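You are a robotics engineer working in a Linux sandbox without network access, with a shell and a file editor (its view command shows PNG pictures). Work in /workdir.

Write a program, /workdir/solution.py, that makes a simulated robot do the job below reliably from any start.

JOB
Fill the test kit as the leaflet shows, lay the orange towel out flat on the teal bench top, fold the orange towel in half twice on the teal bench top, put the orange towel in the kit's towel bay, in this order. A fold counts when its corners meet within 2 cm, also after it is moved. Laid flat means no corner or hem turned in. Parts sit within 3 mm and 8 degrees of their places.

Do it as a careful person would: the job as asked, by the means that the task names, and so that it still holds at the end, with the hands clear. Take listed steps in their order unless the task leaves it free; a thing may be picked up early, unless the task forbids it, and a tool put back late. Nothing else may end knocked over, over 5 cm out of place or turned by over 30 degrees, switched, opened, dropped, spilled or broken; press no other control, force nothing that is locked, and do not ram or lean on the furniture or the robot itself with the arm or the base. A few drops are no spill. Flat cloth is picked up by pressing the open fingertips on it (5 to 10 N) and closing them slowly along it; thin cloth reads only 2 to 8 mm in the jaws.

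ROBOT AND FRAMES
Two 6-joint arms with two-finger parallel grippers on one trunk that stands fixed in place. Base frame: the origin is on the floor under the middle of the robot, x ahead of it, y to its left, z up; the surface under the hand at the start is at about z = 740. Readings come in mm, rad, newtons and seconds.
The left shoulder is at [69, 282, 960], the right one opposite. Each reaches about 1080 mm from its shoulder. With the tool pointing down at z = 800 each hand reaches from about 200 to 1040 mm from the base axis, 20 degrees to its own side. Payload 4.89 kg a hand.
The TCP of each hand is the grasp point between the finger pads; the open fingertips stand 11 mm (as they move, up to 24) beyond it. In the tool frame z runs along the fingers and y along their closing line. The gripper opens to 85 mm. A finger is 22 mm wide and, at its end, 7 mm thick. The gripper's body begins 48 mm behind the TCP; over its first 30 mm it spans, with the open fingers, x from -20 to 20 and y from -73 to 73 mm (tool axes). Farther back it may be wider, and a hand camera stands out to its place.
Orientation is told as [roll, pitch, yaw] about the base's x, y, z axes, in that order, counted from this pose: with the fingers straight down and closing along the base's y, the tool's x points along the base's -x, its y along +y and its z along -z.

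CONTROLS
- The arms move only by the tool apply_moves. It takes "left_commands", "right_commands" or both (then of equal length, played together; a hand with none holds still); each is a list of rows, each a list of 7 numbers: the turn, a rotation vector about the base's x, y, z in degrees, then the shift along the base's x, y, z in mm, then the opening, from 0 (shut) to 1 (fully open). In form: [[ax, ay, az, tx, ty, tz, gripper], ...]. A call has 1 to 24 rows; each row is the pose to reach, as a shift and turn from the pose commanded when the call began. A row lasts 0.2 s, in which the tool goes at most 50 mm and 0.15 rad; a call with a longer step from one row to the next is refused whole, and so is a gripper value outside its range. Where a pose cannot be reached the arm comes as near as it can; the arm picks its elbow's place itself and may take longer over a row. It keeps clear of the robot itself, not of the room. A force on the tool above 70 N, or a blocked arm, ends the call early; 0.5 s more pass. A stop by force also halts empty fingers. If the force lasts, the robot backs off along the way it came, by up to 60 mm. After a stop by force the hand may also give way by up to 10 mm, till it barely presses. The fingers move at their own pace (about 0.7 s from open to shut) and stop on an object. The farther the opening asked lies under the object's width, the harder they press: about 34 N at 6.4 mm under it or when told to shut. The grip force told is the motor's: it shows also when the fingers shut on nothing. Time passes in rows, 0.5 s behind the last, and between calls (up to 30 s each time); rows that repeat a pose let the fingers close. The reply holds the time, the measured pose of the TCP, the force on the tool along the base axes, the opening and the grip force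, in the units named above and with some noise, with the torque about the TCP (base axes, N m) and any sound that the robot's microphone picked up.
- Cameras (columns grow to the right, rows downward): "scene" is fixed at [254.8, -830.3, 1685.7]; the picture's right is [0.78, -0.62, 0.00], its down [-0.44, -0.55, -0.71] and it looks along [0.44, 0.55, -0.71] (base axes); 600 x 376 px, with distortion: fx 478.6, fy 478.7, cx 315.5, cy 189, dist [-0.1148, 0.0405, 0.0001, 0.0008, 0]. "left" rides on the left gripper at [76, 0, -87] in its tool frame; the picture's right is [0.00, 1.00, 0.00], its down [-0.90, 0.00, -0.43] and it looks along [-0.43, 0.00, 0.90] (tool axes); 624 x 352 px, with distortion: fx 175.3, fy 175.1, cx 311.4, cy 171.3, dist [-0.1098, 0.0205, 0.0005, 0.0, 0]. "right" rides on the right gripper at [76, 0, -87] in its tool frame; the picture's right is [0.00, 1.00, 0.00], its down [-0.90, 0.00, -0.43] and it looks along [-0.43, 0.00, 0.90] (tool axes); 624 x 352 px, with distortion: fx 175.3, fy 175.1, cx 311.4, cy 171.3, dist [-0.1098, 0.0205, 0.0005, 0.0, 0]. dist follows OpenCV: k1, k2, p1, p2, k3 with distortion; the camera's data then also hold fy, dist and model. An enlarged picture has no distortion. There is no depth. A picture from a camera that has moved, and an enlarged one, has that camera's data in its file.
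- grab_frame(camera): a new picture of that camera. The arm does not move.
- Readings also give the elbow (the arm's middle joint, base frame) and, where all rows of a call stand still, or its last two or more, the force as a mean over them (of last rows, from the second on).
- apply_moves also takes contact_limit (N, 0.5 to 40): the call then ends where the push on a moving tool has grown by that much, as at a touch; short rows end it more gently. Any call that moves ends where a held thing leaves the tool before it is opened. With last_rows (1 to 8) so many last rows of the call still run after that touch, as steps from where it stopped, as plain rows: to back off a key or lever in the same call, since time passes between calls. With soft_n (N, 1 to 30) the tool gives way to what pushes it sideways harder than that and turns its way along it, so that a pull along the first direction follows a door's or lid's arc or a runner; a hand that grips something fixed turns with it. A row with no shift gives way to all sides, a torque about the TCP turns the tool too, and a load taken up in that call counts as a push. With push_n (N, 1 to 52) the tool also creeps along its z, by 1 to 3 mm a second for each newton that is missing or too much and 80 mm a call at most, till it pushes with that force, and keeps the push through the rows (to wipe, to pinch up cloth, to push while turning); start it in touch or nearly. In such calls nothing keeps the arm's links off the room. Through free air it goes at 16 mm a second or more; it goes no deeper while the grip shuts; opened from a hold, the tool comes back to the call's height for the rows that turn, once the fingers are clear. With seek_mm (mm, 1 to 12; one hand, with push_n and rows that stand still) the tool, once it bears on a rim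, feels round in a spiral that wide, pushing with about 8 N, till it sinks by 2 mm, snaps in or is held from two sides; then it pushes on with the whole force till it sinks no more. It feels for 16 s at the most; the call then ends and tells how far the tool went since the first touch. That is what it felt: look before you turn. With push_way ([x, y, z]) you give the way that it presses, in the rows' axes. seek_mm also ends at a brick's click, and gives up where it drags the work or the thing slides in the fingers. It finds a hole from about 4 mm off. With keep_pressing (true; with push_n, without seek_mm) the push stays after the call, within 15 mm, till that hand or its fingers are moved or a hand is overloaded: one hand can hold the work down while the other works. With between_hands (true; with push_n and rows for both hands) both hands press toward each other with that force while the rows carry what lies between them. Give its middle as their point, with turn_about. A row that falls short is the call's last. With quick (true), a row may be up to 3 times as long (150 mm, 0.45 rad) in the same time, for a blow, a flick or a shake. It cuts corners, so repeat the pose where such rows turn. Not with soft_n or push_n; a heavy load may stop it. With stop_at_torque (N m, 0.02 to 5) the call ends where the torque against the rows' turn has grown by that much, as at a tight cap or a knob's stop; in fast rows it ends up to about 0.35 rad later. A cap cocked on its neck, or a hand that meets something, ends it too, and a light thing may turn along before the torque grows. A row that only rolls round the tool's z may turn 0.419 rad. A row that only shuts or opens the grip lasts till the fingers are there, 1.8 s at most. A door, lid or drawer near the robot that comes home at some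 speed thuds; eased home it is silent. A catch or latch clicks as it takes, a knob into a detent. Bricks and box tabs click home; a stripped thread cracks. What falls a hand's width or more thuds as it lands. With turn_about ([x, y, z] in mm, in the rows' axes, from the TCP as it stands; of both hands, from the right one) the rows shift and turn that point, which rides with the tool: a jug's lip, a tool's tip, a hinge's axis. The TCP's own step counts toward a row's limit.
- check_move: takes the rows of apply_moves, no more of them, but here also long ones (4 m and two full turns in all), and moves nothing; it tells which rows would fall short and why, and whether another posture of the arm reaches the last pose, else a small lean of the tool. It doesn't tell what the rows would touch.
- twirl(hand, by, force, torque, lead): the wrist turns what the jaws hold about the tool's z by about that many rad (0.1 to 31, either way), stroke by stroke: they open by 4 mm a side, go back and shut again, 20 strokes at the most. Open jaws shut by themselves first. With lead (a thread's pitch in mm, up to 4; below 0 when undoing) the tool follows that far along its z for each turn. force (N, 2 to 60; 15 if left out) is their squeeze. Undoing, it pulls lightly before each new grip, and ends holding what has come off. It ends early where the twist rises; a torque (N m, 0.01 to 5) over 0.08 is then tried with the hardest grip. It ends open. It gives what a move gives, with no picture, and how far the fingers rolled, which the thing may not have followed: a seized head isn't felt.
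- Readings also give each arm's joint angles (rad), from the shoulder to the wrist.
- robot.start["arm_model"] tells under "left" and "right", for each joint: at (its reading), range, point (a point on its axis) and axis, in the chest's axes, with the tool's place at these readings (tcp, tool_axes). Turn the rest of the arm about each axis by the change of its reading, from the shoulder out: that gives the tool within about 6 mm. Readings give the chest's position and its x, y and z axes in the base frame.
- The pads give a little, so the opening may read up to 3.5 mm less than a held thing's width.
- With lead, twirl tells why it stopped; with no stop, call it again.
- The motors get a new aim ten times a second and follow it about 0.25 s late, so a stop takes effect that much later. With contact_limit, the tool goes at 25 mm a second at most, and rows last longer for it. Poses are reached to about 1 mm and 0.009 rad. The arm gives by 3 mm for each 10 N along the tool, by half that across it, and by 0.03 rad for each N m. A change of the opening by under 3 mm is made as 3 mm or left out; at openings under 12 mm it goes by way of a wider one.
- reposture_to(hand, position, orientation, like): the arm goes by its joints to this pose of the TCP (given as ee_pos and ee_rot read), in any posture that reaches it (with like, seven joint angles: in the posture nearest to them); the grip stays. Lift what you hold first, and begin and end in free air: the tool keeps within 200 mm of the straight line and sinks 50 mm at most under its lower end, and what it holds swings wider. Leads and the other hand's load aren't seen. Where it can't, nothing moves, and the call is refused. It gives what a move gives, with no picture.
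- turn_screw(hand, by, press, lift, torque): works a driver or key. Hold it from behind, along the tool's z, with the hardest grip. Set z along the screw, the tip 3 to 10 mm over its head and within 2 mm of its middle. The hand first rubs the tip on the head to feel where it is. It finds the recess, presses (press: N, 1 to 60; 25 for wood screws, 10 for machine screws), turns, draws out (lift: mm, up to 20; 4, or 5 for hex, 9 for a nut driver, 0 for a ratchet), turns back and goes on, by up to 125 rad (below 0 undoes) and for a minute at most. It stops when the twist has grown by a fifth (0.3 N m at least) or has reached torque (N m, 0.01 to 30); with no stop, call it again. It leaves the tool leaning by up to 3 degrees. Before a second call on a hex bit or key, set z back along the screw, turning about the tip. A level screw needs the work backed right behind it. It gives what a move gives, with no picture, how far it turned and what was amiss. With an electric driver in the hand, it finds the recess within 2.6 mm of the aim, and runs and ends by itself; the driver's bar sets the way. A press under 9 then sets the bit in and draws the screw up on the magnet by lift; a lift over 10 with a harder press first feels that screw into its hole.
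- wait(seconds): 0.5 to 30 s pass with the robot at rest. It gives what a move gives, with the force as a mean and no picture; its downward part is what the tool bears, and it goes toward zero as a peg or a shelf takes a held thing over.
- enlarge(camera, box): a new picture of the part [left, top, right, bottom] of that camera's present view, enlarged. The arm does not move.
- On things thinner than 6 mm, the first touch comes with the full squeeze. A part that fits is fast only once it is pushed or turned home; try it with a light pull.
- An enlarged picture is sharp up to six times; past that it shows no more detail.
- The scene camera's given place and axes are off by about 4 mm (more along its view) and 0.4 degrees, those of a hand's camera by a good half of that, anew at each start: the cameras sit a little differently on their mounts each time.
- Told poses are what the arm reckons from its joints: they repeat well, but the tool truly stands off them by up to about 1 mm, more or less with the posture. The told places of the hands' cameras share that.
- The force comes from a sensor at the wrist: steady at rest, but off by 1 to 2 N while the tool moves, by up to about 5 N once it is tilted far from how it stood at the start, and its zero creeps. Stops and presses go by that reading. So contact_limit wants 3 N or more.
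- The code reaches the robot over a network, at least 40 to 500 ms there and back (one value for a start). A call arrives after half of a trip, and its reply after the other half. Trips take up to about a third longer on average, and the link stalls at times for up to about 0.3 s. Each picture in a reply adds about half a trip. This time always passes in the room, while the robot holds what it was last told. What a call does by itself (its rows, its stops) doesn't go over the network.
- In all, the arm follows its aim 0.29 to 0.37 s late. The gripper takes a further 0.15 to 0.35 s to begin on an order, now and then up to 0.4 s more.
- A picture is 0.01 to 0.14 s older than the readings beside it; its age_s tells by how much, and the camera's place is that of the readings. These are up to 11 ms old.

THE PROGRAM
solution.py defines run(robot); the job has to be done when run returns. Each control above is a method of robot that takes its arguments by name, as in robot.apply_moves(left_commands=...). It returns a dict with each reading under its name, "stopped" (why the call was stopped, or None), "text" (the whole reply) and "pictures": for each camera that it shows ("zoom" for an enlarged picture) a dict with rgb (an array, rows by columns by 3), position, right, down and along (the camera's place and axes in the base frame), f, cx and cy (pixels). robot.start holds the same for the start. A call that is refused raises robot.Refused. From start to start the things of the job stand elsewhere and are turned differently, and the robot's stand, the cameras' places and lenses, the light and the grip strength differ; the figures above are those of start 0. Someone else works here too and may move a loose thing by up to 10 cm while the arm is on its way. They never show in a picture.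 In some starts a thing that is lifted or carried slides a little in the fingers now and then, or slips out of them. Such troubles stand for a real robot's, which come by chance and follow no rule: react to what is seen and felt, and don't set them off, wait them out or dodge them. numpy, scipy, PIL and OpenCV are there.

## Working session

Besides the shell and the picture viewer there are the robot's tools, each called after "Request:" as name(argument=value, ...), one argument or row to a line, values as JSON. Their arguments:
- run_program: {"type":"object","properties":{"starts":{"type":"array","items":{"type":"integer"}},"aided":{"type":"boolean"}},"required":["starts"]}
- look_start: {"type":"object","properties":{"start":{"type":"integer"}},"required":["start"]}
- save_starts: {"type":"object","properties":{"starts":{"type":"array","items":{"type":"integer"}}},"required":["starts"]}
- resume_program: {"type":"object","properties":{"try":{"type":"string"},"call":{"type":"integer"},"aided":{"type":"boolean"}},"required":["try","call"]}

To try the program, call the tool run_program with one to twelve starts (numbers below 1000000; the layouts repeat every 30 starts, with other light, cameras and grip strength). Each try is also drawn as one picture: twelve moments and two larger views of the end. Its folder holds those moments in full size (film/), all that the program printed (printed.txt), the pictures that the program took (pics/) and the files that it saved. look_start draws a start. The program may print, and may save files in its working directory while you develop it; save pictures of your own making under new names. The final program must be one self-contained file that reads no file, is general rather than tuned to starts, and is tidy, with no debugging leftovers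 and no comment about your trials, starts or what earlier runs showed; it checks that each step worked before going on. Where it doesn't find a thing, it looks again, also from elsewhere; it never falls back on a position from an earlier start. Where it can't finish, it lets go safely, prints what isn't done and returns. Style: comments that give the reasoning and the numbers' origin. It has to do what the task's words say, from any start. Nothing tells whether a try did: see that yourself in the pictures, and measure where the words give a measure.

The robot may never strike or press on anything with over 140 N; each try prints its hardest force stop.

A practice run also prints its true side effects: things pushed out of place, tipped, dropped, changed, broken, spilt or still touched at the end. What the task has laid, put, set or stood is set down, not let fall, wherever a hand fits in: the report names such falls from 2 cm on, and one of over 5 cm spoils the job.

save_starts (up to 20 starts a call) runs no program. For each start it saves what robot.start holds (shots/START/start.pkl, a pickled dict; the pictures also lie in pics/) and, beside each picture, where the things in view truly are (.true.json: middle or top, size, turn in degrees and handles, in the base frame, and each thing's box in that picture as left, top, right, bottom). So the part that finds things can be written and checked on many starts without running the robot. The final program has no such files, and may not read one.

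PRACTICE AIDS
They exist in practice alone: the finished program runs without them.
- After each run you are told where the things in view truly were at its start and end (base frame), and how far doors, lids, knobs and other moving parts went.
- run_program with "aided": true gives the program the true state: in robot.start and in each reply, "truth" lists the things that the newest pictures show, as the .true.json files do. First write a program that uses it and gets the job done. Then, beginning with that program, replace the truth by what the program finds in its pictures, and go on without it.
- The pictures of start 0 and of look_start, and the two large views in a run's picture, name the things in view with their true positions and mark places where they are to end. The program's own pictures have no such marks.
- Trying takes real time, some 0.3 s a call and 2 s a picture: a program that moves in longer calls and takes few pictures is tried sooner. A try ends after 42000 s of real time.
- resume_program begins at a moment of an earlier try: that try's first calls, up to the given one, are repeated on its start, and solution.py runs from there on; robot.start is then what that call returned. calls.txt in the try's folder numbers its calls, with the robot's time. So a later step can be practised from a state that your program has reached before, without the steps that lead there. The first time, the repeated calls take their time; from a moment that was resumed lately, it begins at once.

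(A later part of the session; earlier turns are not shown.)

Request:
run_program(
  starts=[72,73,74,75,76,77,78,79,80,83,94,101],
  aided=true,
)

```text
start 72: the program ran to its end; ended at 421 s after 223 calls; force stops 0; side effects: none; picture: runs/025_start72/film.png
truly, at the start (base frame, mm): blue test gauge middle [579.0, -103.0, 755.0], turned -78.0 degrees; green test gauge middle [645.0, -204.0, 755.0], turned -47.0 degrees; red test gauge middle [555.0, -190.0, 755.0], turned -6.0 degrees; small test adapter middle [697.0, -76.0, 756.0], turned 151.0 degrees; test coupling middle [453.0, -97.0, 758.0], turned 21.0 degrees; medium test adapter middle [562.0, -301.0, 756.0], turned -107.0 degrees; test coupling middle [480.0, -211.0, 758.0], turned 95.0 degrees; large test adapter middle [612.0, -289.0, 756.0], turned -92.0 degrees; test coupling middle [388.0, -156.0, 758.0], turned 120.0 degrees; orange towel middle [509.0, 97.0, 755.0], its own corners [[558.0, 114.0, 741.0], [613.0, 55.0, 743.0], [409.0, 82.0, 741.0], [513.0, 177.0, 746.0]], 32% lying open; teal bench top top [700.0, -120.0, 740.0], turned -90.0 degrees; kit's towel bay top [622.0, -445.0, 744.0], turned -90.0 degrees; test kit case middle [558.0, -445.0, 754.0], turned -90.0 degrees; test kit leaflet middle [894.0, -338.0, 873.0], turned -80.0 degrees
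truly, at the end (base frame, mm): blue test gauge middle [487.0, -377.0, 767.0], turned -90.0 degrees; green test gauge middle [488.0, -446.0, 767.0], turned -89.0 degrees; red test gauge middle [487.0, -513.0, 767.0], turned -88.0 degrees; small test adapter middle [422.0, -394.0, 768.0], turned 149.0 degrees; test coupling middle [423.0, -361.0, 770.0], turned 20.0 degrees; medium test adapter middle [423.0, -461.0, 768.0], turned -89.0 degrees; test coupling middle [423.0, -494.0, 770.0], turned 129.0 degrees; large test adapter middle [423.0, -527.0, 768.0], turned -89.0 degrees; test coupling middle [423.0, -427.0, 770.0], turned 122.0 degrees; orange towel middle [619.0, -439.0, 748.0], its own corners [[549.0, -368.0, 747.0], [550.0, -373.0, 746.0], [552.0, -368.0, 745.0], [549.0, -375.0, 754.0]], 27% lying open; teal bench top top [700.0, -120.0, 740.0], turned -90.0 degrees; kit's towel bay top [622.0, -445.0, 744.0], turned -90.0 degrees; test kit case middle [558.0, -445.0, 754.0], turned -90.0 degrees; test kit leaflet middle [894.0, -338.0, 873.0], turned -80.0 degrees
Done: the kit is full, and the towel lies folded in its bay.
kit9@176 0.31 0.59 0.95 W 0.96 F1 0.49[p9] P 0.48[p7] F2 0.25[g10] P 0.25[g20] ST 0.26[g12]

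start 73: the program ran to its end; ended at 801 s after 367 calls; force stops 0; side effects: tk towel is still touched; picture: runs/025_start73/film.png
truly, at the start (base frame, mm): blue test gauge middle [505.0, -144.0, 755.0], turned -114.0 degrees; green test gauge middle [393.0, -1.0, 755.0], turned 79.0 degrees; red test gauge middle [665.0, -7.0, 755.0], turned 11.0 degrees; small test adapter middle [465.0, -61.0, 756.0], turned -81.0 degrees; test coupling middle [398.0, -63.0, 758.0], turned -6.0 degrees; medium test adapter middle [460.0, -5.0, 756.0], turned -167.0 degrees; test coupling middle [607.0, -108.0, 758.0], turned 122.0 degrees; large test adapter middle [409.0, -241.0, 756.0], turned -155.0 degrees; test coupling middle [524.0, -250.0, 758.0], turned -102.0 degrees; orange towel middle [494.0, 165.0, 757.0], its own corners [[534.0, 209.0, 741.0], [609.0, 165.0, 750.0], [422.0, 135.0, 741.0], [432.0, 255.0, 741.0]], 30% lying open; teal bench top top [650.0, -70.0, 740.0], turned -90.0 degrees; kit's towel bay top [572.0, -395.0, 744.0], turned -90.0 degrees; test kit case middle [508.0, -395.0, 754.0], turned -90.0 degrees; test kit leaflet middle [839.0, -52.0, 873.0], turned -90.0 degrees
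truly, at the end (base frame, mm): blue test gauge middle [437.0, -328.0, 767.0], turned -90.0 degrees; green test gauge middle [438.0, -395.0, 767.0], turned -91.0 degrees; red test gauge middle [437.0, -464.0, 767.0], turned -87.0 degrees; small test adapter middle [372.0, -345.0, 768.0], turned -92.0 degrees; test coupling middle [372.0, -313.0, 770.0], turned -6.0 degrees; medium test adapter middle [372.0, -412.0, 768.0], turned -152.0 degrees; test coupling middle [372.0, -378.0, 770.0], turned 122.0 degrees; large test adapter middle [372.0, -478.0, 768.0], turned -149.0 degrees; test coupling middle [372.0, -445.0, 770.0], turned -102.0 degrees; orange towel middle [450.0, -24.0, 751.0], its own corners [[594.0, -122.0, 760.0], [343.0, -137.0, 743.0], [306.0, 114.0, 741.0], [590.0, 93.0, 760.0]], 81% lying open; teal bench top top [650.0, -70.0, 740.0], turned -90.0 degrees; kit's towel bay top [572.0, -396.0, 744.0], turned -90.0 degrees; test kit leaflet middle [839.0, -52.0, 873.0], turned -90.0 degrees; test kit case middle [508.0, -396.0, 754.0], turned -90.0 degrees
cap
kit9@190 0.29 0.59 0.93 W W 0.95 F1 0.50[p6] P 0.44[p4] F2x 0.44 0.52 0.85 0.94 0.95 W 0.97 F1 0.50[p6] P 0.50[p6] F2 0.26[g7] 0.26[g8] P 0.26[g8] P 0.26[g7] P 0.26[g7] STx 0.25[g7] D 0.24[g22] D 0.31 0.34 0.69 0.72

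start 74: the program ran to its end; ended at 800 s after 375 calls; force stops 0; side effects: none; picture: runs/025_start74/film.png
truly, at the start (base frame, mm): blue test gauge middle [617.0, -20.0, 755.0], turned 45.0 degrees; green test gauge middle [806.0, -93.0, 755.0], turned 109.0 degrees; red test gauge middle [723.0, -101.0, 755.0], turned 18.0 degrees; small test adapter middle [653.0, 92.0, 756.0], turned 95.0 degrees; test coupling middle [660.0, 140.0, 758.0], turned 137.0 degrees; medium test adapter middle [538.0, -102.0, 756.0], turned -68.0 degrees; test coupling middle [570.0, 86.0, 758.0], turned 11.0 degrees; large test adapter middle [529.0, -43.0, 756.0], turned -166.0 degrees; test coupling middle [478.0, 90.0, 758.0], turned 5.0 degrees; orange towel middle [575.0, 311.0, 756.0], its own corners [[628.0, 316.0, 741.0], [690.0, 270.0, 750.0], [478.0, 305.0, 741.0], [533.0, 398.0, 747.0]], 30% lying open; teal bench top top [750.0, 30.0, 740.0], turned -90.0 degrees; kit's towel bay top [672.0, -295.0, 744.0], turned -90.0 degrees; test kit case middle [608.0, -295.0, 754.0], turned -90.0 degrees
truly, at the end (base frame, mm): blue test gauge middle [537.0, -228.0, 767.0], turned -89.0 degrees; green test gauge middle [537.0, -296.0, 767.0], turned -91.0 degrees; red test gauge middle [537.0, -363.0, 767.0], turned -89.0 degrees; small test adapter middle [472.0, -243.0, 768.0], turned 93.0 degrees; test coupling middle [473.0, -212.0, 770.0], turned 137.0 degrees; medium test adapter middle [472.0, -310.0, 768.0], turned -86.0 degrees; test coupling middle [472.0, -343.0, 770.0], turned 11.0 degrees; large test adapter middle [472.0, -377.0, 768.0], turned -150.0 degrees; test coupling middle [472.0, -277.0, 770.0], turned 5.0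 degrees; orange towel middle [668.0, -243.0, 750.0], its own corners [[604.0, -235.0, 751.0], [600.0, -230.0, 750.0], [596.0, -145.0, 742.0], [599.0, -147.0, 741.0]], 33% lying open; teal bench top top [750.0, 30.0, 740.0], turned -90.0 degrees; kit's towel bay top [672.0, -295.0, 744.0], turned -90.0 degrees; test kit case middle [608.0, -295.0, 754.0], turned -90.0 degrees; test kit leaflet middle [969.0, -65.0, 873.0], turned -86.0 degrees
cap
kit9@197 0.28 0.54 0.93 W W 0.94 F1 0.49[p5] P 0.44[p4] F2x 0.44 D 0.41 0.45 0.80 0.93 0.91 0.96 W 0.96 F1 0.49[p9] P 0.48[p17] F2 0.25[g11] P 0.25[g10] ST 0.31 0.32 D 0.32 D 0.32 D 0.32

start 75: the program ran to its end; ended at 586 s after 295 calls; force stops 0; side effects: none; picture: runs/025_start75/film.png
truly, at the start (base frame, mm): blue test gauge middle [536.0, -30.0, 755.0], turned 47.0 degrees; green test gauge middle [625.0, -132.0, 755.0], turned 149.0 degrees; red test gauge middle [540.0, -194.0, 755.0], turned -18.0 degrees; small test adapter middle [592.0, -256.0, 756.0], turned -91.0 degrees; test coupling middle [699.0, -297.0, 758.0], turned -70.0 degrees; medium test adapter middle [547.0, -272.0, 756.0], turned 77.0 degrees; test coupling middle [698.0, -179.0, 758.0], turned 156.0 degrees; large test adapter middle [766.0, -149.0, 756.0], turned 170.0 degrees; test coupling middle [705.0, -128.0, 758.0], turned 130.0 degrees; orange towel middle [584.0, 161.0, 754.0], its own corners [[639.0, 150.0, 741.0], [686.0, 97.0, 744.0], [500.0, 177.0, 741.0], [582.0, 249.0, 767.0]], 33% lying open; teal bench top top [750.0, -120.0, 740.0], turned -90.0 degrees; kit's towel bay top [672.0, -445.0, 744.0], turned -90.0 degrees; test kit case middle [608.0, -445.0, 754.0], turned -90.0 degrees
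truly, at the end (base frame, mm): blue test gauge middle [538.0, -376.0, 767.0], turned -89.0 degrees; green test gauge middle [538.0, -444.0, 767.0], turned -93.0 degrees; red test gauge middle [537.0, -513.0, 767.0], turned -90.0 degrees; small test adapter middle [472.0, -393.0, 768.0], turned -91.0 degrees; test coupling middle [472.0, -493.0, 770.0], turned -69.0 degrees; medium test adapter middle [473.0, -460.0, 768.0], turned 91.0 degrees; test coupling middle [473.0, -426.0, 770.0], turned 156.0 degrees; large test adapter middle [473.0, -527.0, 768.0], turned 152.0 degrees; test coupling middle [473.0, -361.0, 770.0], turned 130.0 degrees; orange towel middle [672.0, -433.0, 753.0], its own corners [[634.0, -357.0, 764.0], [599.0, -382.0, 757.0], [601.0, -370.0, 754.0], [606.0, -381.0, 753.0]], 25% lying open; teal bench top top [750.0, -120.0, 740.0], turned -90.0 degrees; kit's towel bay top [672.0, -445.0, 744.0], turned -90.0 degrees; test kit case middle [608.0, -445.0, 754.0], turned -90.0 degrees
Done: the kit is full, and the towel lies folded in its bay.
kit9@181 0.31 0.65 0.95 W 0.95 F1 0.49[p7] P 0.35[p7] F2x 0.35 0.44 0.89 0.95 W 0.96 F1 0.49[p16] P 0.49[p14] F2 0.25[g9] 0.25[g9] P 0.25[g9] P 0.25[g9] ST 0.25[g44]

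start 76: the program ran to its end; ended at 414 s after 206 calls; force stops 0; side effects: none; picture: runs/025_start76/film.png
truly, at the start (base frame, mm): blue test gauge middle [645.0, 38.0, 755.0], turned -42.0 degrees; green test gauge middle [547.0, -166.0, 755.0], turned 48.0 degrees; red test gauge middle [534.0, 26.0, 755.0], turned -108.0 degrees; small test adapter middle [637.0, -92.0, 756.0], turned 103.0 degrees; test coupling middle [507.0, -98.0, 758.0], turned -44.0 degrees; medium test adapter middle [472.0, -148.0, 756.0], turned 157.0 degrees; test coupling middle [616.0, -172.0, 758.0], turned -44.0 degrees; large test adapter middle [770.0, -78.0, 756.0], turned 65.0 degrees; test coupling middle [672.0, -189.0, 758.0], turned -27.0 degrees; orange towel middle [530.0, 191.0, 751.0], its own corners [[589.0, 204.0, 741.0], [652.0, 159.0, 744.0], [440.0, 160.0, 741.0], [393.0, 281.0, 741.0]], 43% lying open; teal bench top top [700.0, -70.0, 740.0], turned -90.0 degrees; kit's towel bay top [622.0, -395.0, 744.0], turned -90.0 degrees; test kit case middle [558.0, -395.0, 754.0], turned -90.0 degrees; test kit leaflet middle [924.0, -36.0, 873.0], turned -91.0 degrees
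truly, at the end (base frame, mm): blue test gauge middle [487.0, -327.0, 767.0], turned -90.0 degrees; green test gauge middle [487.0, -396.0, 767.0], turned -90.0 degrees; red test gauge middle [487.0, -463.0, 767.0], turned -92.0 degrees; small test adapter middle [421.0, -343.0, 768.0], turned 91.0 degrees; test coupling middle [422.0, -310.0, 770.0], turned -44.0 degrees; medium test adapter middle [421.0, -410.0, 768.0], turned 148.0 degrees; test coupling middle [423.0, -443.0, 770.0], turned -43.0 degrees; large test adapter middle [422.0, -477.0, 768.0], turned 91.0 degrees; test coupling middle [423.0, -378.0, 770.0], turned -27.0 degrees; orange towel middle [615.0, -390.0, 749.0], its own corners [[552.0, -318.0, 745.0], [549.0, -326.0, 751.0], [546.0, -318.0, 748.0], [548.0, -318.0, 747.0]], 26% lying open; teal bench top top [700.0, -70.0, 740.0], turned -90.0 degrees; kit's towel bay top [622.0, -395.0, 744.0], turned -90.0 degrees; test kit case middle [558.0, -395.0, 754.0], turned -90.0 degrees
Done: the kit is full, and the towel lies folded in its bay.
kit9@181 0.41 0.74 0.95 F1 0.50[p8] P 0.50[p7] F2 0.25[g9] P 0.26[g16] ST 0.26[g10]

start 77: the program ran to its end; ended at 801 s after 395 calls; force stops 0; side effects: none; picture: runs/025_start77/film.png
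truly, at the start (base frame, mm): blue test gauge middle [618.0, -99.0, 755.0], turned -22.0 degrees; green test gauge middle [466.0, -49.0, 755.0], turned -100.0 degrees; red test gauge middle [719.0, -109.0, 755.0], turned -52.0 degrees; small test adapter middle [697.0, -37.0, 756.0], turned -98.0 degrees; test coupling middle [505.0, -145.0, 758.0], turned 154.0 degrees; medium test adapter middle [667.0, 24.0, 756.0], turned 166.0 degrees; test coupling middle [553.0, 77.0, 758.0], turned 134.0 degrees; large test adapter middle [625.0, 121.0, 756.0], turned -161.0 degrees; test coupling middle [741.0, -31.0, 758.0], turned 154.0 degrees; orange towel middle [547.0, 290.0, 753.0], its own corners [[613.0, 325.0, 741.0], [653.0, 243.0, 754.0], [456.0, 255.0, 741.0], [522.0, 376.0, 749.0]], 39% lying open; teal bench top top [750.0, 30.0, 740.0], turned -90.0 degrees; kit's towel bay top [672.0, -295.0, 744.0], turned -90.0 degrees; test kit case middle [608.0, -295.0, 754.0], turned -90.0 degrees
truly, at the end (base frame, mm): blue test gauge middle [538.0, -227.0, 767.0], turned -90.0 degrees; green test gauge middle [537.0, -294.0, 767.0], turned -92.0 degrees; red test gauge middle [538.0, -363.0, 767.0], turned -90.0 degrees; small test adapter middle [472.0, -243.0, 768.0], turned -89.0 degrees; test coupling middle [472.0, -343.0, 770.0], turned 155.0 degrees; medium test adapter middle [472.0, -310.0, 768.0], turned 154.0 degrees; test coupling middle [472.0, -211.0, 770.0], turned 134.0 degrees; large test adapter middle [472.0, -377.0, 768.0], turned -149.0 degrees; test coupling middle [473.0, -277.0, 770.0], turned 154.0 degrees; orange towel middle [671.0, -250.0, 752.0], its own corners [[605.0, -224.0, 759.0], [606.0, -159.0, 748.0], [603.0, -159.0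, 751.0], [602.0, -224.0, 758.0]], 30% lying open; teal bench top top [750.0, 30.0, 740.0], turned -90.0 degrees; kit's towel bay top [672.0, -295.0, 744.0], turned -90.0 degrees; test kit case middle [608.0, -295.0, 754.0], turned -90.0 degrees; test kit leaflet middle [926.0, -72.0, 873.0], turned -91.0 degrees
cap
kit9@177 0.35 0.73 0.96 W W 0.96 W 0.96 F1 0.48[p7] P 0.47[p21] P 0.47[p10] P 0.47[p4] F2x 0.47 0.29 0.39 0.79 0.92 0.92 W 0.95 F1 0.48[p8] P 0.47[p12] F2 0.25[g15] 0.25[g15] P 0.25[g14] ST 0.29[g70] 0.30[g70] D 0.30[g70] D 0.30[g66] D 0.30[g66]

start 78: the program ran to its end; ended at 594 s after 285 calls; force stops 0; side effects: none; picture: runs/025_start78/film.png
truly, at the start (base frame, mm): blue test gauge middle [388.0, -113.0, 755.0], turned -93.0 degrees; green test gauge middle [548.0, -173.0, 755.0], turned 61.0 degrees; red test gauge middle [659.0, -105.0, 755.0], turned 109.0 degrees; small test adapter middle [561.0, -33.0, 756.0], turned -85.0 degrees; test coupling middle [403.0, -211.0, 758.0], turned -67.0 degrees; medium test adapter middle [621.0, -192.0, 756.0], turned -150.0 degrees; test coupling middle [564.0, -100.0, 758.0], turned 10.0 degrees; large test adapter middle [657.0, 47.0, 756.0], turned 133.0 degrees; test coupling middle [448.0, -135.0, 758.0], turned -153.0 degrees; orange towel middle [521.0, 178.0, 757.0], its own corners [[574.0, 196.0, 741.0], [628.0, 152.0, 747.0], [436.0, 155.0, 741.0], [508.0, 251.0, 775.0]], 31% lying open; teal bench top top [650.0, -70.0, 740.0], turned -90.0 degrees; kit's towel bay top [572.0, -395.0, 744.0], turned -90.0 degrees; test kit case middle [508.0, -395.0, 754.0], turned -90.0 degrees; test kit leaflet middle [860.0, -178.0, 873.0], turned -88.0 degrees
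truly, at the end (base frame, mm): blue test gauge middle [437.0, -328.0, 767.0], turned -90.0 degrees; green test gauge middle [437.0, -396.0, 767.0], turned -90.0 degrees; red test gauge middle [436.0, -463.0, 767.0], turned -89.0 degrees; small test adapter middle [372.0, -343.0, 768.0], turned -91.0 degrees; test coupling middle [372.0, -444.0, 770.0], turned -67.0 degrees; medium test adapter middle [372.0, -410.0, 768.0], turned -150.0 degrees; test coupling middle [372.0, -312.0, 770.0], turned 10.0 degrees; large test adapter middle [371.0, -477.0, 768.0], turned 151.0 degrees; test coupling middle [372.0, -377.0, 770.0], turned -153.0 degrees; orange towel middle [569.0, -389.0, 748.0], its own corners [[500.0, -327.0, 751.0], [498.0, -320.0, 747.0], [504.0, -315.0, 747.0], [506.0, -317.0, 745.0]], 27% lying open; teal bench top top [650.0, -70.0, 740.0], turned -90.0 degrees; kit's towel bay top [572.0, -395.0, 744.0], turned -90.0 degrees; test kit case middle [508.0, -395.0, 754.0], turned -90.0 degrees; test kit leaflet middle [860.0, -178.0, 873.0], turned -88.0 degrees
Done: the kit is full, and the towel lies folded in its bay.
kit9@179 0.30 0.44 0.77 0.87 0.96 W 0.96 W 0.95 F1 0.48[p7] P 0.38[p6] F2x 0.38 0.46 0.95 F1 0.48[p8] P 0.48[p7] F2 0.25[g12] P 0.25[g16] ST 0.26[g13]

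start 79: the program ran to its end; ended at 803 s after 346 calls; force stops 0; side effects: none; picture: runs/025_start79/film.png
truly, at the start (base frame, mm): blue test gauge middle [650.0, -148.0, 755.0], turned 31.0 degrees; green test gauge middle [760.0, -87.0, 755.0], turned -123.0 degrees; red test gauge middle [642.0, 13.0, 755.0], turned -114.0 degrees; small test adapter middle [597.0, 88.0, 756.0], turned 130.0 degrees; test coupling middle [679.0, -68.0, 758.0], turned 130.0 degrees; medium test adapter middle [513.0, -36.0, 756.0], turned -78.0 degrees; test coupling middle [505.0, -171.0, 758.0], turned 90.0 degrees; large test adapter middle [395.0, -49.0, 756.0], turned -72.0 degrees; test coupling middle [601.0, -73.0, 758.0], turned 60.0 degrees; orange towel middle [541.0, 179.0, 753.0], its own corners [[597.0, 203.0, 741.0], [659.0, 167.0, 748.0], [469.0, 152.0, 741.0], [417.0, 250.0, 741.0]], 36% lying open; teal bench top top [700.0, -20.0, 740.0], turned -90.0 degrees; kit's towel bay top [622.0, -345.0, 744.0], turned -90.0 degrees; test kit case middle [558.0, -345.0, 754.0], turned -90.0 degrees; test kit leaflet middle [920.0, -137.0, 873.0], turned -89.0 degrees
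truly, at the end (base frame, mm): blue test gauge middle [492.0, -282.0, 767.0], turned -92.0 degrees; green test gauge middle [489.0, -349.0, 767.0], turned -93.0 degrees; red test gauge middle [487.0, -418.0, 767.0], turned -93.0 degrees; small test adapter middle [427.0, -296.0, 768.0], turned 147.0 degrees; test coupling middle [428.0, -264.0, 770.0], turned 127.0 degrees; medium test adapter middle [424.0, -362.0, 768.0], turned -95.0 degrees; test coupling middle [423.0, -395.0, 770.0], turned 88.0 degrees; large test adapter middle [421.0, -430.0, 768.0], turned -92.0 degrees; test coupling middle [425.0, -329.0, 770.0], turned 58.0 degrees; orange towel middle [487.0, 368.0, 744.0], its own corners [[552.0, 298.0, 742.0], [556.0, 304.0, 753.0], [558.0, 296.0, 747.0], [557.0, 301.0, 744.0]], 27% lying open; teal bench top top [700.0, -20.0, 740.0], turned -90.0 degrees; kit's towel bay top [624.0, -355.0, 744.0], turned -92.0 degrees; test kit case middle [560.0, -353.0, 754.0], turned -92.0 degrees
cap
kit9@207 0.35 0.72 0.95 W W 0.95 W 0.96 F1 0.48[p9] P 0.44[p36] F2x 0.44 0.53 0.55 0.95 W W 0.95 F1 0.49[p5] P 0.48[p11] P 0.48[p21] P 0.48[p17] F2x 0.48 0.44 0.94 W W 0.95 W 0.95 F1 0.48[p9] P 0.48[p7] F2 0.25[g13] 0.25[g13]

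start 80: the program ran to its end; ended at 469 s after 235 calls; force stops 0; side effects: none; picture: runs/025_start80/film.png
truly, at the start (base frame, mm): blue test gauge middle [741.0, -88.0, 755.0], turned 89.0 degrees; green test gauge middle [602.0, 37.0, 755.0], turned 68.0 degrees; red test gauge middle [580.0, -116.0, 755.0], turned 87.0 degrees; small test adapter middle [441.0, -38.0, 756.0], turned 174.0 degrees; test coupling middle [469.0, 149.0, 758.0], turned -14.0 degrees; medium test adapter middle [511.0, -113.0, 756.0], turned 41.0 degrees; test coupling middle [534.0, 79.0, 758.0], turned 1.0 degrees; large test adapter middle [566.0, 122.0, 756.0], turned -80.0 degrees; test coupling middle [474.0, 108.0, 758.0], turned -133.0 degrees; orange towel middle [542.0, 295.0, 753.0], its own corners [[602.0, 315.0, 741.0], [641.0, 255.0, 772.0], [460.0, 253.0, 741.0], [425.0, 397.0, 741.0]], 41% lying open; teal bench top top [700.0, 30.0, 740.0], turned -90.0 degrees; kit's towel bay top [622.0, -295.0, 744.0], turned -90.0 degrees; test kit case middle [558.0, -295.0, 754.0], turned -90.0 degrees; test kit leaflet middle [913.0, -40.0, 873.0], turned -92.0 degrees
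truly, at the end (base frame, mm): blue test gauge middle [487.0, -228.0, 767.0], turned -93.0 degrees; green test gauge middle [487.0, -296.0, 767.0], turned -91.0 degrees; red test gauge middle [486.0, -365.0, 767.0], turned -88.0 degrees; small test adapter middle [422.0, -244.0, 768.0], turned -154.0 degrees; test coupling middle [423.0, -213.0, 770.0], turned -15.0 degrees; medium test adapter middle [423.0, -311.0, 768.0], turned 28.0 degrees; test coupling middle [422.0, -344.0, 770.0], turned 1.0 degrees; large test adapter middle [423.0, -379.0, 768.0], turned -89.0 degrees; test coupling middle [423.0, -279.0, 770.0], turned -133.0 degrees; orange towel middle [618.0, -293.0, 748.0], its own corners [[554.0, -220.0, 747.0], [554.0, -223.0, 745.0], [552.0, -226.0, 750.0], [551.0, -219.0, 748.0]], 27% lying open; teal bench top top [700.0, 30.0, 740.0], turned -90.0 degrees; kit's towel bay top [622.0, -298.0, 744.0], turned -90.0 degrees; test kit case middle [558.0, -297.0, 754.0], turned -90.0 degrees
Done: the kit is full, and the towel lies folded in its bay.
kit9@215 0.40 0.55 0.84 0.96 F1 0.49[p6] P 0.48[p6] F2 0.25[g7] P 0.26[g11] ST 0.27[g7]

start 83: the program ran to its end; ended at 805 s after 370 calls; force stops 0; side effects: tk towel is still touched; picture: runs/025_start83/film.png
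truly, at the start (base frame, mm): blue test gauge middle [717.0, 43.0, 755.0], turned 93.0 degrees; green test gauge middle [794.0, -233.0, 755.0], turned -23.0 degrees; red test gauge middle [745.0, -139.0, 755.0], turned 50.0 degrees; small test adapter middle [594.0, 27.0, 756.0], turned 160.0 degrees; test coupling middle [633.0, -158.0, 758.0], turned 30.0 degrees; medium test adapter middle [661.0, -104.0, 756.0], turned 41.0 degrees; test coupling middle [586.0, -27.0, 758.0], turned 2.0 degrees; large test adapter middle [457.0, -136.0, 756.0], turned -91.0 degrees; test coupling middle [615.0, -210.0, 758.0], turned -174.0 degrees; orange towel middle [630.0, 195.0, 755.0], its own corners [[684.0, 212.0, 741.0], [739.0, 153.0, 742.0], [552.0, 203.0, 741.0], [617.0, 268.0, 757.0]], 33% lying open; teal bench top top [750.0, -70.0, 740.0], turned -90.0 degrees; kit's towel bay top [672.0, -395.0, 744.0], turned -90.0 degrees; test kit case middle [608.0, -395.0, 754.0], turned -90.0 degrees; test kit leaflet middle [961.0, -172.0, 873.0], turned -88.0 degrees
truly, at the end (base frame, mm): blue test gauge middle [537.0, -327.0, 767.0], turned -89.0 degrees; green test gauge middle [537.0, -394.0, 767.0], turned -89.0 degrees; red test gauge middle [536.0, -464.0, 767.0], turned -87.0 degrees; small test adapter middle [472.0, -343.0, 768.0], turned 150.0 degrees; test coupling middle [472.0, -378.0, 770.0], turned 29.0 degrees; medium test adapter middle [472.0, -410.0, 768.0], turned 29.0 degrees; test coupling middle [472.0, -312.0, 770.0], turned 3.0 degrees; large test adapter middle [472.0, -478.0, 768.0], turned -91.0 degrees; test coupling middle [472.0, -444.0, 770.0], turned -174.0 degrees; orange towel middle [664.0, -342.0, 750.0], its own corners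 [[599.0, -336.0, 751.0], [596.0, -328.0, 750.0], [593.0, -244.0, 746.0], [596.0, -250.0, 745.0]], 32% lying open; teal bench top top [750.0, -70.0, 740.0], turned -90.0 degrees; kit's towel bay top [672.0, -395.0, 744.0], turned -90.0 degrees; test kit case middle [608.0, -395.0, 754.0], turned -90.0 degrees; test kit leaflet middle [961.0, -172.0, 873.0], turned -88.0 degrees
cap
kit9@190 0.33 0.54 0.82 0.95 W 0.96 W W 0.96 0.96 F1 0.49[p8] P 0.49[p9] F2 0.26[g14] 0.26[g14] P 0.26[g14] ST 0.31 0.33 D 0.33 D 0.33 D 0.33 D 0.33 D 0.33 D 0.33 D 0.33

start 94: the program ran to its end; ended at 805 s after 370 calls; force stops 0; side effects: tk towel is still touched; picture: runs/025_start94/film.png
truly, at the start (base frame, mm): blue test gauge middle [656.0, -119.0, 755.0], turned 16.0 degrees; green test gauge middle [528.0, -83.0, 755.0], turned -138.0 degrees; red test gauge middle [543.0, 32.0, 755.0], turned 65.0 degrees; small test adapter middle [368.0, -9.0, 756.0], turned 133.0 degrees; test coupling middle [377.0, 61.0, 758.0], turned -124.0 degrees; medium test adapter middle [377.0, -83.0, 756.0], turned 130.0 degrees; test coupling middle [662.0, -31.0, 758.0], turned 139.0 degrees; large test adapter middle [665.0, -196.0, 756.0], turned 72.0 degrees; test coupling middle [440.0, 16.0, 758.0], turned -30.0 degrees; orange towel middle [427.0, 246.0, 753.0], its own corners [[481.0, 307.0, 741.0], [555.0, 262.0, 755.0], [341.0, 159.0, 741.0], [312.0, 299.0, 742.0]], 43% lying open; teal bench top top [600.0, -20.0, 740.0], turned -90.0 degrees; kit's towel bay top [522.0, -345.0, 744.0], turned -90.0 degrees; test kit leaflet middle [813.0, -195.0, 873.0], turned -90.0 degrees; test kit case middle [458.0, -345.0, 754.0], turned -90.0 degrees
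truly, at the end (base frame, mm): blue test gauge middle [388.0, -276.0, 767.0], turned -90.0 degrees; green test gauge middle [388.0, -344.0, 767.0], turned -92.0 degrees; red test gauge middle [388.0, -413.0, 767.0], turned -88.0 degrees; small test adapter middle [323.0, -292.0, 768.0], turned 150.0 degrees; test coupling middle [322.0, -326.0, 770.0], turned -122.0 degrees; medium test adapter middle [323.0, -359.0, 768.0], turned 151.0 degrees; test coupling middle [322.0, -260.0, 770.0], turned 139.0 degrees; large test adapter middle [323.0, -426.0, 768.0], turned 85.0 degrees; test coupling middle [322.0, -392.0, 770.0], turned -2.0 degrees; orange towel middle [459.0, 161.0, 742.0], its own corners [[333.0, 300.0, 741.0], [560.0, 276.0, 743.0], [606.0, 20.0, 742.0], [352.0, 9.0, 745.0]], 90% lying open; teal bench top top [600.0, -20.0, 740.0], turned -90.0 degrees; kit's towel bay top [523.0, -344.0, 744.0], turned -90.0 degrees; test kit case middle [459.0, -344.0, 754.0], turned -90.0 degrees
cap
kit9@179 0.41 0.69 0.96 W W 0.95 W 0.95 F1 0.49[p8] P 0.49[p7] F2 0.26[g10] P 0.26[g10] P 0.26[g10] P 0.26[g10] STx 0.26[g10] D 0.23[g12] D 0.45 0.57 0.63 0.94 0.95 0.95 0.93 0.94 0.94 0.95

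start 101: the program ran to its end; ended at 504 s after 227 calls; force stops 0; side effects: none; picture: runs/025_start101/film.png
truly, at the start (base frame, mm): blue test gauge middle [337.0, -27.0, 755.0], turned -151.0 degrees; green test gauge middle [566.0, -119.0, 755.0], turned -114.0 degrees; red test gauge middle [481.0, 24.0, 755.0], turned 85.0 degrees; small test adapter middle [571.0, -254.0, 756.0], turned -44.0 degrees; test coupling middle [591.0, -52.0, 758.0], turned -157.0 degrees; medium test adapter middle [331.0, -148.0, 756.0], turned 15.0 degrees; test coupling middle [445.0, -95.0, 758.0], turned -14.0 degrees; large test adapter middle [515.0, -247.0, 756.0], turned 86.0 degrees; test coupling middle [495.0, -134.0, 758.0], turned -37.0 degrees; orange towel middle [402.0, 125.0, 758.0], its own corners [[458.0, 141.0, 741.0], [507.0, 86.0, 765.0], [302.0, 96.0, 741.0], [382.0, 212.0, 765.0]], 31% lying open; teal bench top top [600.0, -70.0, 740.0], turned -90.0 degrees; kit's towel bay top [522.0, -395.0, 744.0], turned -90.0 degrees; test kit case middle [458.0, -395.0, 754.0], turned -90.0 degrees; test kit leaflet middle [764.0, -44.0, 873.0], turned -93.0 degrees
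truly, at the end (base frame, mm): blue test gauge middle [387.0, -328.0, 767.0], turned -94.0 degrees; green test gauge middle [387.0, -396.0, 767.0], turned -92.0 degrees; red test gauge middle [386.0, -463.0, 767.0], turned -87.0 degrees; small test adapter middle [321.0, -343.0, 768.0], turned -27.0 degrees; test coupling middle [321.0, -311.0, 770.0], turned -157.0 degrees; medium test adapter middle [322.0, -410.0, 768.0], turned 31.0 degrees; test coupling middle [322.0, -377.0, 770.0], turned -12.0 degrees; large test adapter middle [322.0, -477.0, 768.0], turned 90.0 degrees; test coupling middle [322.0, -443.0, 770.0], turned -30.0 degrees; orange towel middle [519.0, -386.0, 749.0], its own corners [[445.0, -316.0, 747.0], [450.0, -319.0, 746.0], [453.0, -317.0, 745.0], [450.0, -323.0, 752.0]], 27% lying open; teal bench top top [600.0, -70.0, 740.0], turned -90.0 degrees; kit's towel bay top [522.0, -396.0, 744.0], turned -90.0 degrees; test kit case middle [458.0, -396.0, 754.0], turned -90.0 degrees
Done: the kit is full, and the towel lies folded in its bay.
kit9@224 0.29 0.68 0.95 W W 0.95 F1 0.49[p11] P 0.48[p8] F2 0.25[g10] 0.25[g11] P 0.25[g18] ST 0.26[g10]
```

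```bash
cd /workdir
for s in 74 77 75 83; do echo == $s; awk '/^stow \(/{f=1} f&&/^take_edge ->/{g=1} g{print} /^stow ->/{if(g)exit}' runs/025_start$s/log.txt | sed 's/F\[[^]]*\]//g' | cut -c1-260; done
```

```text
== 74
take_edge -> [[699.3, 634.9], 87.48]
  #319 t675.2 r5159 n16 L[695.8, 542.0, 941.4]  w2.3 R[450.7, -626.3, 1049.6]  w85.1  
  #320 t680.7 r5221 n24 L[658.5, -279.3, 942.3]  w2.3  
  #321 t684.6 r5268 n16 L[659.5, -227.7, 780.1]  w2.3  
  #322 t685.9 r5284 n3 L[659.9, -243.1, 789.1]  w36.4  
  #323 t688.4 r5298 n9 L[659.6, -192.8, 868.9]  w36.4  
stow -> True
== 77
take_edge -> [[705.8, 634.8], 89.06]
  #330 t658.9 r4824 n16 L[704.2, 541.4, 941.8]  w2.3 R[449.9, -625.9, 1050.2]  w84.8  
  #331 t664.6 r4896 n24 L[658.3, -278.8, 941.5]  w2.3  
  #332 t668.5 r4955 n16 L[658.5, -226.7, 779.5]  w2.3  
  #333 t669.8 r4978 n3 L[658.5, -242.4, 788.8]  w36.4  
  #334 t672.2 r5002 n9 L[658.5, -192.0, 868.6]  w36.4  
stow -> True
== 75
take_edge -> [[705.4, 486.2], 88.07]
  #289 t568.6 r4043 n21 L[702.0, 392.9, 942.0]  w4.4 R[449.2, -775.0, 1050.0]  w85.3  
  #290 t574.2 r4130 n24 L[656.0, -426.9, 939.7]  w4.4  
  #291 t577.8 r4172 n14 L[657.2, -376.5, 780.8]  w4.4  
  #292 t579.1 r4190 n3 L[656.6, -392.0, 788.8]  w36.4  
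  #293 t581.7 r4205 n9 L[656.9, -342.0, 868.6]  w36.4  
stow -> True
== 83
take_edge -> [[703.8, 535.9], 89.23]
  #247 t505.6 r3628 n20 L[702.0, 443.0, 941.7]  w2.3 R[449.5, -725.2, 1050.0]  w85.3  
  #248 t512.1 r3688 n24 L[656.2, -378.6, 941.5]  w2.3  
  #249 t517.1 r3756 n16 L[655.9, -326.9, 779.9]  w2.3  
  #250 t518.5 r3779 n3 L[655.7, -342.6, 788.4]  w36.4  
  #251 t521.2 r3798 n9 L[655.5, -292.8, 869.0]  w36.4  
stow -> True
```

```bash
cd /workdir && for s in 73 94; do echo == $s; awk '/^stow \(/{f=1} f{print} /^stow ->/{if(f)exit}' runs/025_start$s/log.txt | cut -c1-200 | grep -v "^observe $\|locate"; done
```

```text
== 73
stow ('Q', [152.0, 152.0, 148.0, 154.0], [3.1, 3.8, 2.6, 8.6], 7.9) 
  #271 t562.7 r4377 n7 L[491.2, 262.1, 787.7] F[0.9, -0.2, 0.6] w0.0  
  #272 t564.8 r4395 n7 contact_limit=7 L[491.3, 261.7, 768.7] F[0.6, 0.1, 3.6] w0.0 stopped in row 7 (left hand): the force on the tool changed by as much as was asked; the commanded pose now li 
  #273 t566.2 r4406 n3 L[490.5, 261.9, 838.6] F[1.0, 0.4, 0.3] w0.0  
PAT
  #274 t568.8 r4414 n9 L[449.5, 322.5, 1079.4] F[1.3, 0.0, 0.4] w85.0 R[449.4, -330.0, 1050.4] F[0.2, -1.3, 1.1] w85.0  
  #275 pic51 left [[501, 251, 741], [504, 249, 748], [506, 248, 744], [505, 252, 742]] open 0.27 top 762.0
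observe -> ('S', 0.258, [435.5, 323.4], ('Q', [153.0, 152.0, 149.0, 154.0], [3.8, 3.4, 2.5, 8.3], 7.5))
  #276 t570.9 r4421 n4 R[521.1, -397.5, 999.9] F[0.2, -1.0, 0.7] w85.0  
  #277 pic52 right [[501, 251, 741], [504, 249, 748], [506, 248, 744], [505, 252, 742]] open 0.27 top 762.0
bring_to_edge ('Q', [153.0, 152.0, 149.0, 154.0], [3.8, 3.4, 2.5, 8.3], 7.5) 150.0 150.0 {'about_turn': True}
push ('Q', [153.0, 152.0, 149.0, 154.0], [3.8, 3.4, 2.5, 8.3], 7.5) True 
  #278 t575.2 r4433 n15 L[437.6, 423.6, 849.0] F[1.2, 0.5, 0.4] w85.0 R[449.6, -330.0, 1050.0] F[0.6, -1.5, 0.1] w85.0  
  #279 t576.4 r4436 n2 L[437.4, 423.4, 756.7] F[0.7, 0.6, 0.4] w85.0  
  #280 t578.1 r4441 n6 contact_limit=3 L[437.8, 423.6, 750.9] F[1.5, 0.7, 1.5] w85.0 stopped in row 5 (left hand): the force on the tool changed by as much as was asked; the commanded pose now li 
  #281 t583.7 r4494 n24 L[482.5, 203.4, 751.1] F[0.7, 0.4, 0.8] w85.0  
  #282 t589.3 r4555 n24 L[614.9, 379.7, 751.2] F[0.8, 0.0, 0.7] w85.0  
  #283 t590.3 r4565 n1 L[615.4, 393.1, 751.5] F[0.9, 0.0, 0.4] w85.0  
  #284 t592.1 r4579 n5 L[615.2, 383.2, 839.6] F[0.8, 0.7, 0.2] w85.0  
  #285 t595.7 r4588 n14 L[629.7, 480.9, 1079.7] F[1.0, -0.2, -0.1] w85.0 R[449.6, -330.0, 1050.0] F[0.5, -1.2, 0.6] w85.0  
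  #286 pic53 left [[551, 537, 741], [547, 538, 748], [546, 539, 744], [547, 536, 742]] open 0.26 top 764.0
observe -> ('S', 0.256, [619.5, 467.0], ('Q', [149.0, 151.0, 150.0, 153.0], [2.6, 6.5, 0.6, 5.4], 4.2))
push ('Q', [149.0, 151.0, 150.0, 153.0], [2.6, 6.5, 0.6, 5.4], 4.2) False 
  #287 t599.7 r4600 n14 L[617.9, 366.5, 849.3] F[1.1, 0.7, 0.4] w85.0 R[449.5, -330.1, 1050.0] F[0.0, -1.2, 0.4] w85.0  
  #288 t600.9 r4602 n2 L[617.6, 366.1, 757.4] F[1.0, 0.5, 0.9] w85.0  
  #289 t602.8 r4607 n6 contact_limit=3 L[618.0, 366.5, 750.8] F[1.0, 0.0, 1.8] w85.0 stopped in row 6 (left hand): the force on the tool changed by as much as was asked; the commanded pose now li 
  #290 t604.8 r4620 n6 L[619.3, 394.0, 751.6] F[0.6, -0.2, 1.0] w85.0  
  #291 t606.5 r4643 n5 L[619.2, 383.2, 840.1] F[0.9, 0.2, 0.0] w85.0  
  #292 t610.2 r4654 n14 L[633.9, 481.0, 1080.4] F[0.5, -0.2, 0.5] w85.0 R[449.6, -330.1, 1050.0] F[0.0, -1.4, 0.7] w85.0  
  #293 pic54 left [[551, 537, 741], [547, 539, 747], [546, 540, 744], [547, 537, 742]] open 0.26 top 764.0
observe -> ('S', 0.256, [619.6, 467.9], ('Q', [149.0, 150.0, 150.0, 154.0], [2.7, 6.6, 0.7, 5.6], 4.9))
push ('Q', [149.0, 150.0, 150.0, 154.0], [2.7, 6.6, 0.7, 5.6], 4.9) False 
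  #294 t614.2 r4670 n14 L[618.0, 367.5, 849.6] F[1.6, 0.8, 1.0] w85.0 R[449.5, -330.1, 1050.0] F[0.3, -1.3, 0.5] w85.0  
  #295 t615.4 r4673 n2 L[617.9, 367.4, 757.3] F[1.1, 0.4, 1.2] w85.0  
  #296 t617.2 r4680 n6 contact_limit=3 L[617.5, 367.4, 750.7] F[0.0, 0.0, 2.8] w85.0 stopped in row 6 (left hand): the force on the tool changed by as much as was asked; the commanded pose now li 
  #297 t619.2 r4700 n6 L[619.8, 393.6, 751.9] F[1.2, 0.1, 0.4] w85.0  
  #298 t621.0 r4718 n5 L[619.9, 383.4, 840.2] F[1.3, 0.1, 0.5] w85.0  
  #299 t624.6 r4730 n14 L[635.1, 480.9, 1080.3] F[1.1, 0.2, 0.3] w85.0 R[449.6, -330.1, 1050.0] F[0.1, -1.1, 0.5] w85.0  
  #300 pic55 left [[551, 537, 741], [547, 539, 747], [546, 540, 744], [547, 537, 742]] open 0.26 top 764.0
observe -> ('S', 0.255, [619.3, 468.1], ('Q', [149.0, 150.0, 150.0, 154.0], [2.6, 6.5, 0.7, 5.7], 5.5))
stow -> False
== 94
stow ('Q', [150.0, 154.0, 155.0, 150.0], [2.2, 4.0, 2.1, 6.1], 1.1) 
  #211 t363.7 r2288 n3 R[473.1, -344.7, 999.3] F[0.0, 0.2, 0.4] w85.3  
  #212 pic47 right [[459, 288, 745], [455, 296, 743], [453, 295, 742], [458, 296, 747]] open 0.28 top 757.0
bring_to_edge ('Q', [150.0, 154.0, 155.0, 150.0], [2.2, 4.0, 2.1, 6.1], 1.1) 150.0 150.0 {'about_turn': True}
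push ('Q', [150.0, 154.0, 155.0, 150.0], [2.2, 4.0, 2.1, 6.1], 1.1) True 
  #213 t367.9 r2309 n15 L[391.4, 466.6, 850.1] F[-0.5, -1.0, 0.1] w84.8 R[449.0, -330.2, 1049.1] F[0.4, 0.0, 0.0] w85.3  
  #214 t369.0 r2313 n2 L[391.2, 466.9, 757.5] F[-0.9, -0.7, 0.5] w85.3  
  #215 t370.6 r2320 n6 contact_limit=3 L[391.0, 466.8, 750.9] F[0.4, -0.8, 0.8] w85.3 stopped in row 5 (left hand): the force on the tool changed by as much as was asked; the commanded pose now li 
  #216 t376.2 r2402 n24 L[434.8, 245.8, 750.9] F[-1.1, -1.2, 0.1] w85.3  
  #217 t381.7 r2483 n24 L[566.8, 429.8, 751.6] F[-0.3, -0.8, -0.2] w85.3  
  #218 t382.6 r2497 n1 L[567.3, 443.7, 751.3] F[0.1, -1.4, -0.6] w85.3  
  #219 t384.3 r2518 n5 L[566.6, 433.4, 840.0] F[-0.1, -1.0, -1.2] w85.3  
  #220 t387.8 r2536 n14 L[582.0, 530.9, 1080.1] F[-0.4, -1.4, 0.2] w85.3 R[449.1, -330.1, 1049.1] F[0.1, 0.1, 0.0] w85.3  
  #221 pic48 left [[530, 606, 745], [533, 597, 743], [535, 598, 742], [528, 597, 747]] open 0.28 top 759.0
observe -> ('S', 0.261, [584.3, 513.4], ('Q', [153.0, 149.0, 150.0, 158.0], [3.0, 4.7, 2.3, 4.0], 2.3))
push ('Q', [153.0, 149.0, 150.0, 158.0], [3.0, 4.7, 2.3, 4.0], 2.3) False 
  #222 t391.4 r2553 n13 L[560.5, 414.0, 849.5] F[-0.1, -0.5, -0.4] w84.8 R[449.0, -330.1, 1049.1] F[0.0, -0.1, 0.7] w85.3  
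  #223 t392.5 r2558 n2 L[560.9, 414.3, 757.7] F[-0.3, -1.2, 0.3] w85.3  
  #224 t394.1 r2567 n6 contact_limit=3 L[560.7, 414.2, 750.9] F[0.1, -1.1, 0.6] w85.3 stopped in row 5 (left hand): the force on the tool changed by as much as was asked; the commanded pose now li 
  #225 t396.0 r2588 n6 L[581.4, 442.3, 751.2] F[-0.5, -1.3, -0.8] w85.3  
  #226 t397.7 r2610 n5 L[581.1, 432.1, 840.0] F[0.1, -0.6, -0.8] w85.3  
  #227 t401.2 r2625 n14 L[596.4, 530.0, 1079.9] F[-0.4, -0.8, 0.1] w85.3 R[449.1, -330.1, 1049.1] F[0.5, 0.1, 0.2] w85.3  
  #228 pic49 left [[529, 607, 745], [532, 599, 743], [535, 599, 742], [527, 598, 747]] open 0.27 top 760.0
observe -> ('S', 0.261, [584.9, 515.5], ('Q', [154.0, 149.0, 150.0, 158.0], [2.4, 5.6, 2.5, 4.2], 2.3))
push ('Q', [154.0, 149.0, 150.0, 158.0], [2.4, 5.6, 2.5, 4.2], 2.3) False 
  #229 t404.9 r2640 n13 L[561.8, 416.4, 849.9] F[-1.1, -0.5, -0.4] w85.3 R[449.0, -330.1, 1049.1] F[0.4, -0.1, 0.5] w85.3  
  #230 t406.0 r2646 n2 L[562.6, 416.0, 757.2] F[0.0, -0.8, 0.1] w85.3  
  #231 t407.6 r2649 n6 contact_limit=3 L[562.4, 416.2, 750.8] F[-0.3, -0.7, 0.5] w85.3 stopped in row 5 (left hand): the force on the tool changed by as much as was asked; the commanded pose now li 
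  #232 t409.5 r2668 n6 L[582.4, 441.8, 751.1] F[-0.8, -1.0, -0.6] w85.3  
  #233 t411.2 r2692 n5 L[582.4, 432.1, 840.1] F[-1.1, -0.4, -1.3] w85.3  
  #234 t414.7 r2708 n14 L[597.6, 530.2, 1080.2] F[-0.1, -0.3, -0.4] w85.3 R[449.1, -330.1, 1049.0] F[0.0, 0.7, 0.5] w85.3  
  #235 pic50 left [[529, 607, 745], [532, 599, 743], [535, 600, 742], [527, 599, 747]] open 0.28 top 760.0
observe -> ('S', 0.262, [585.0, 515.9], ('Q', [154.0, 150.0, 151.0, 157.0], [2.3, 6.1, 2.4, 3.9], 2.2))
stow -> False
```

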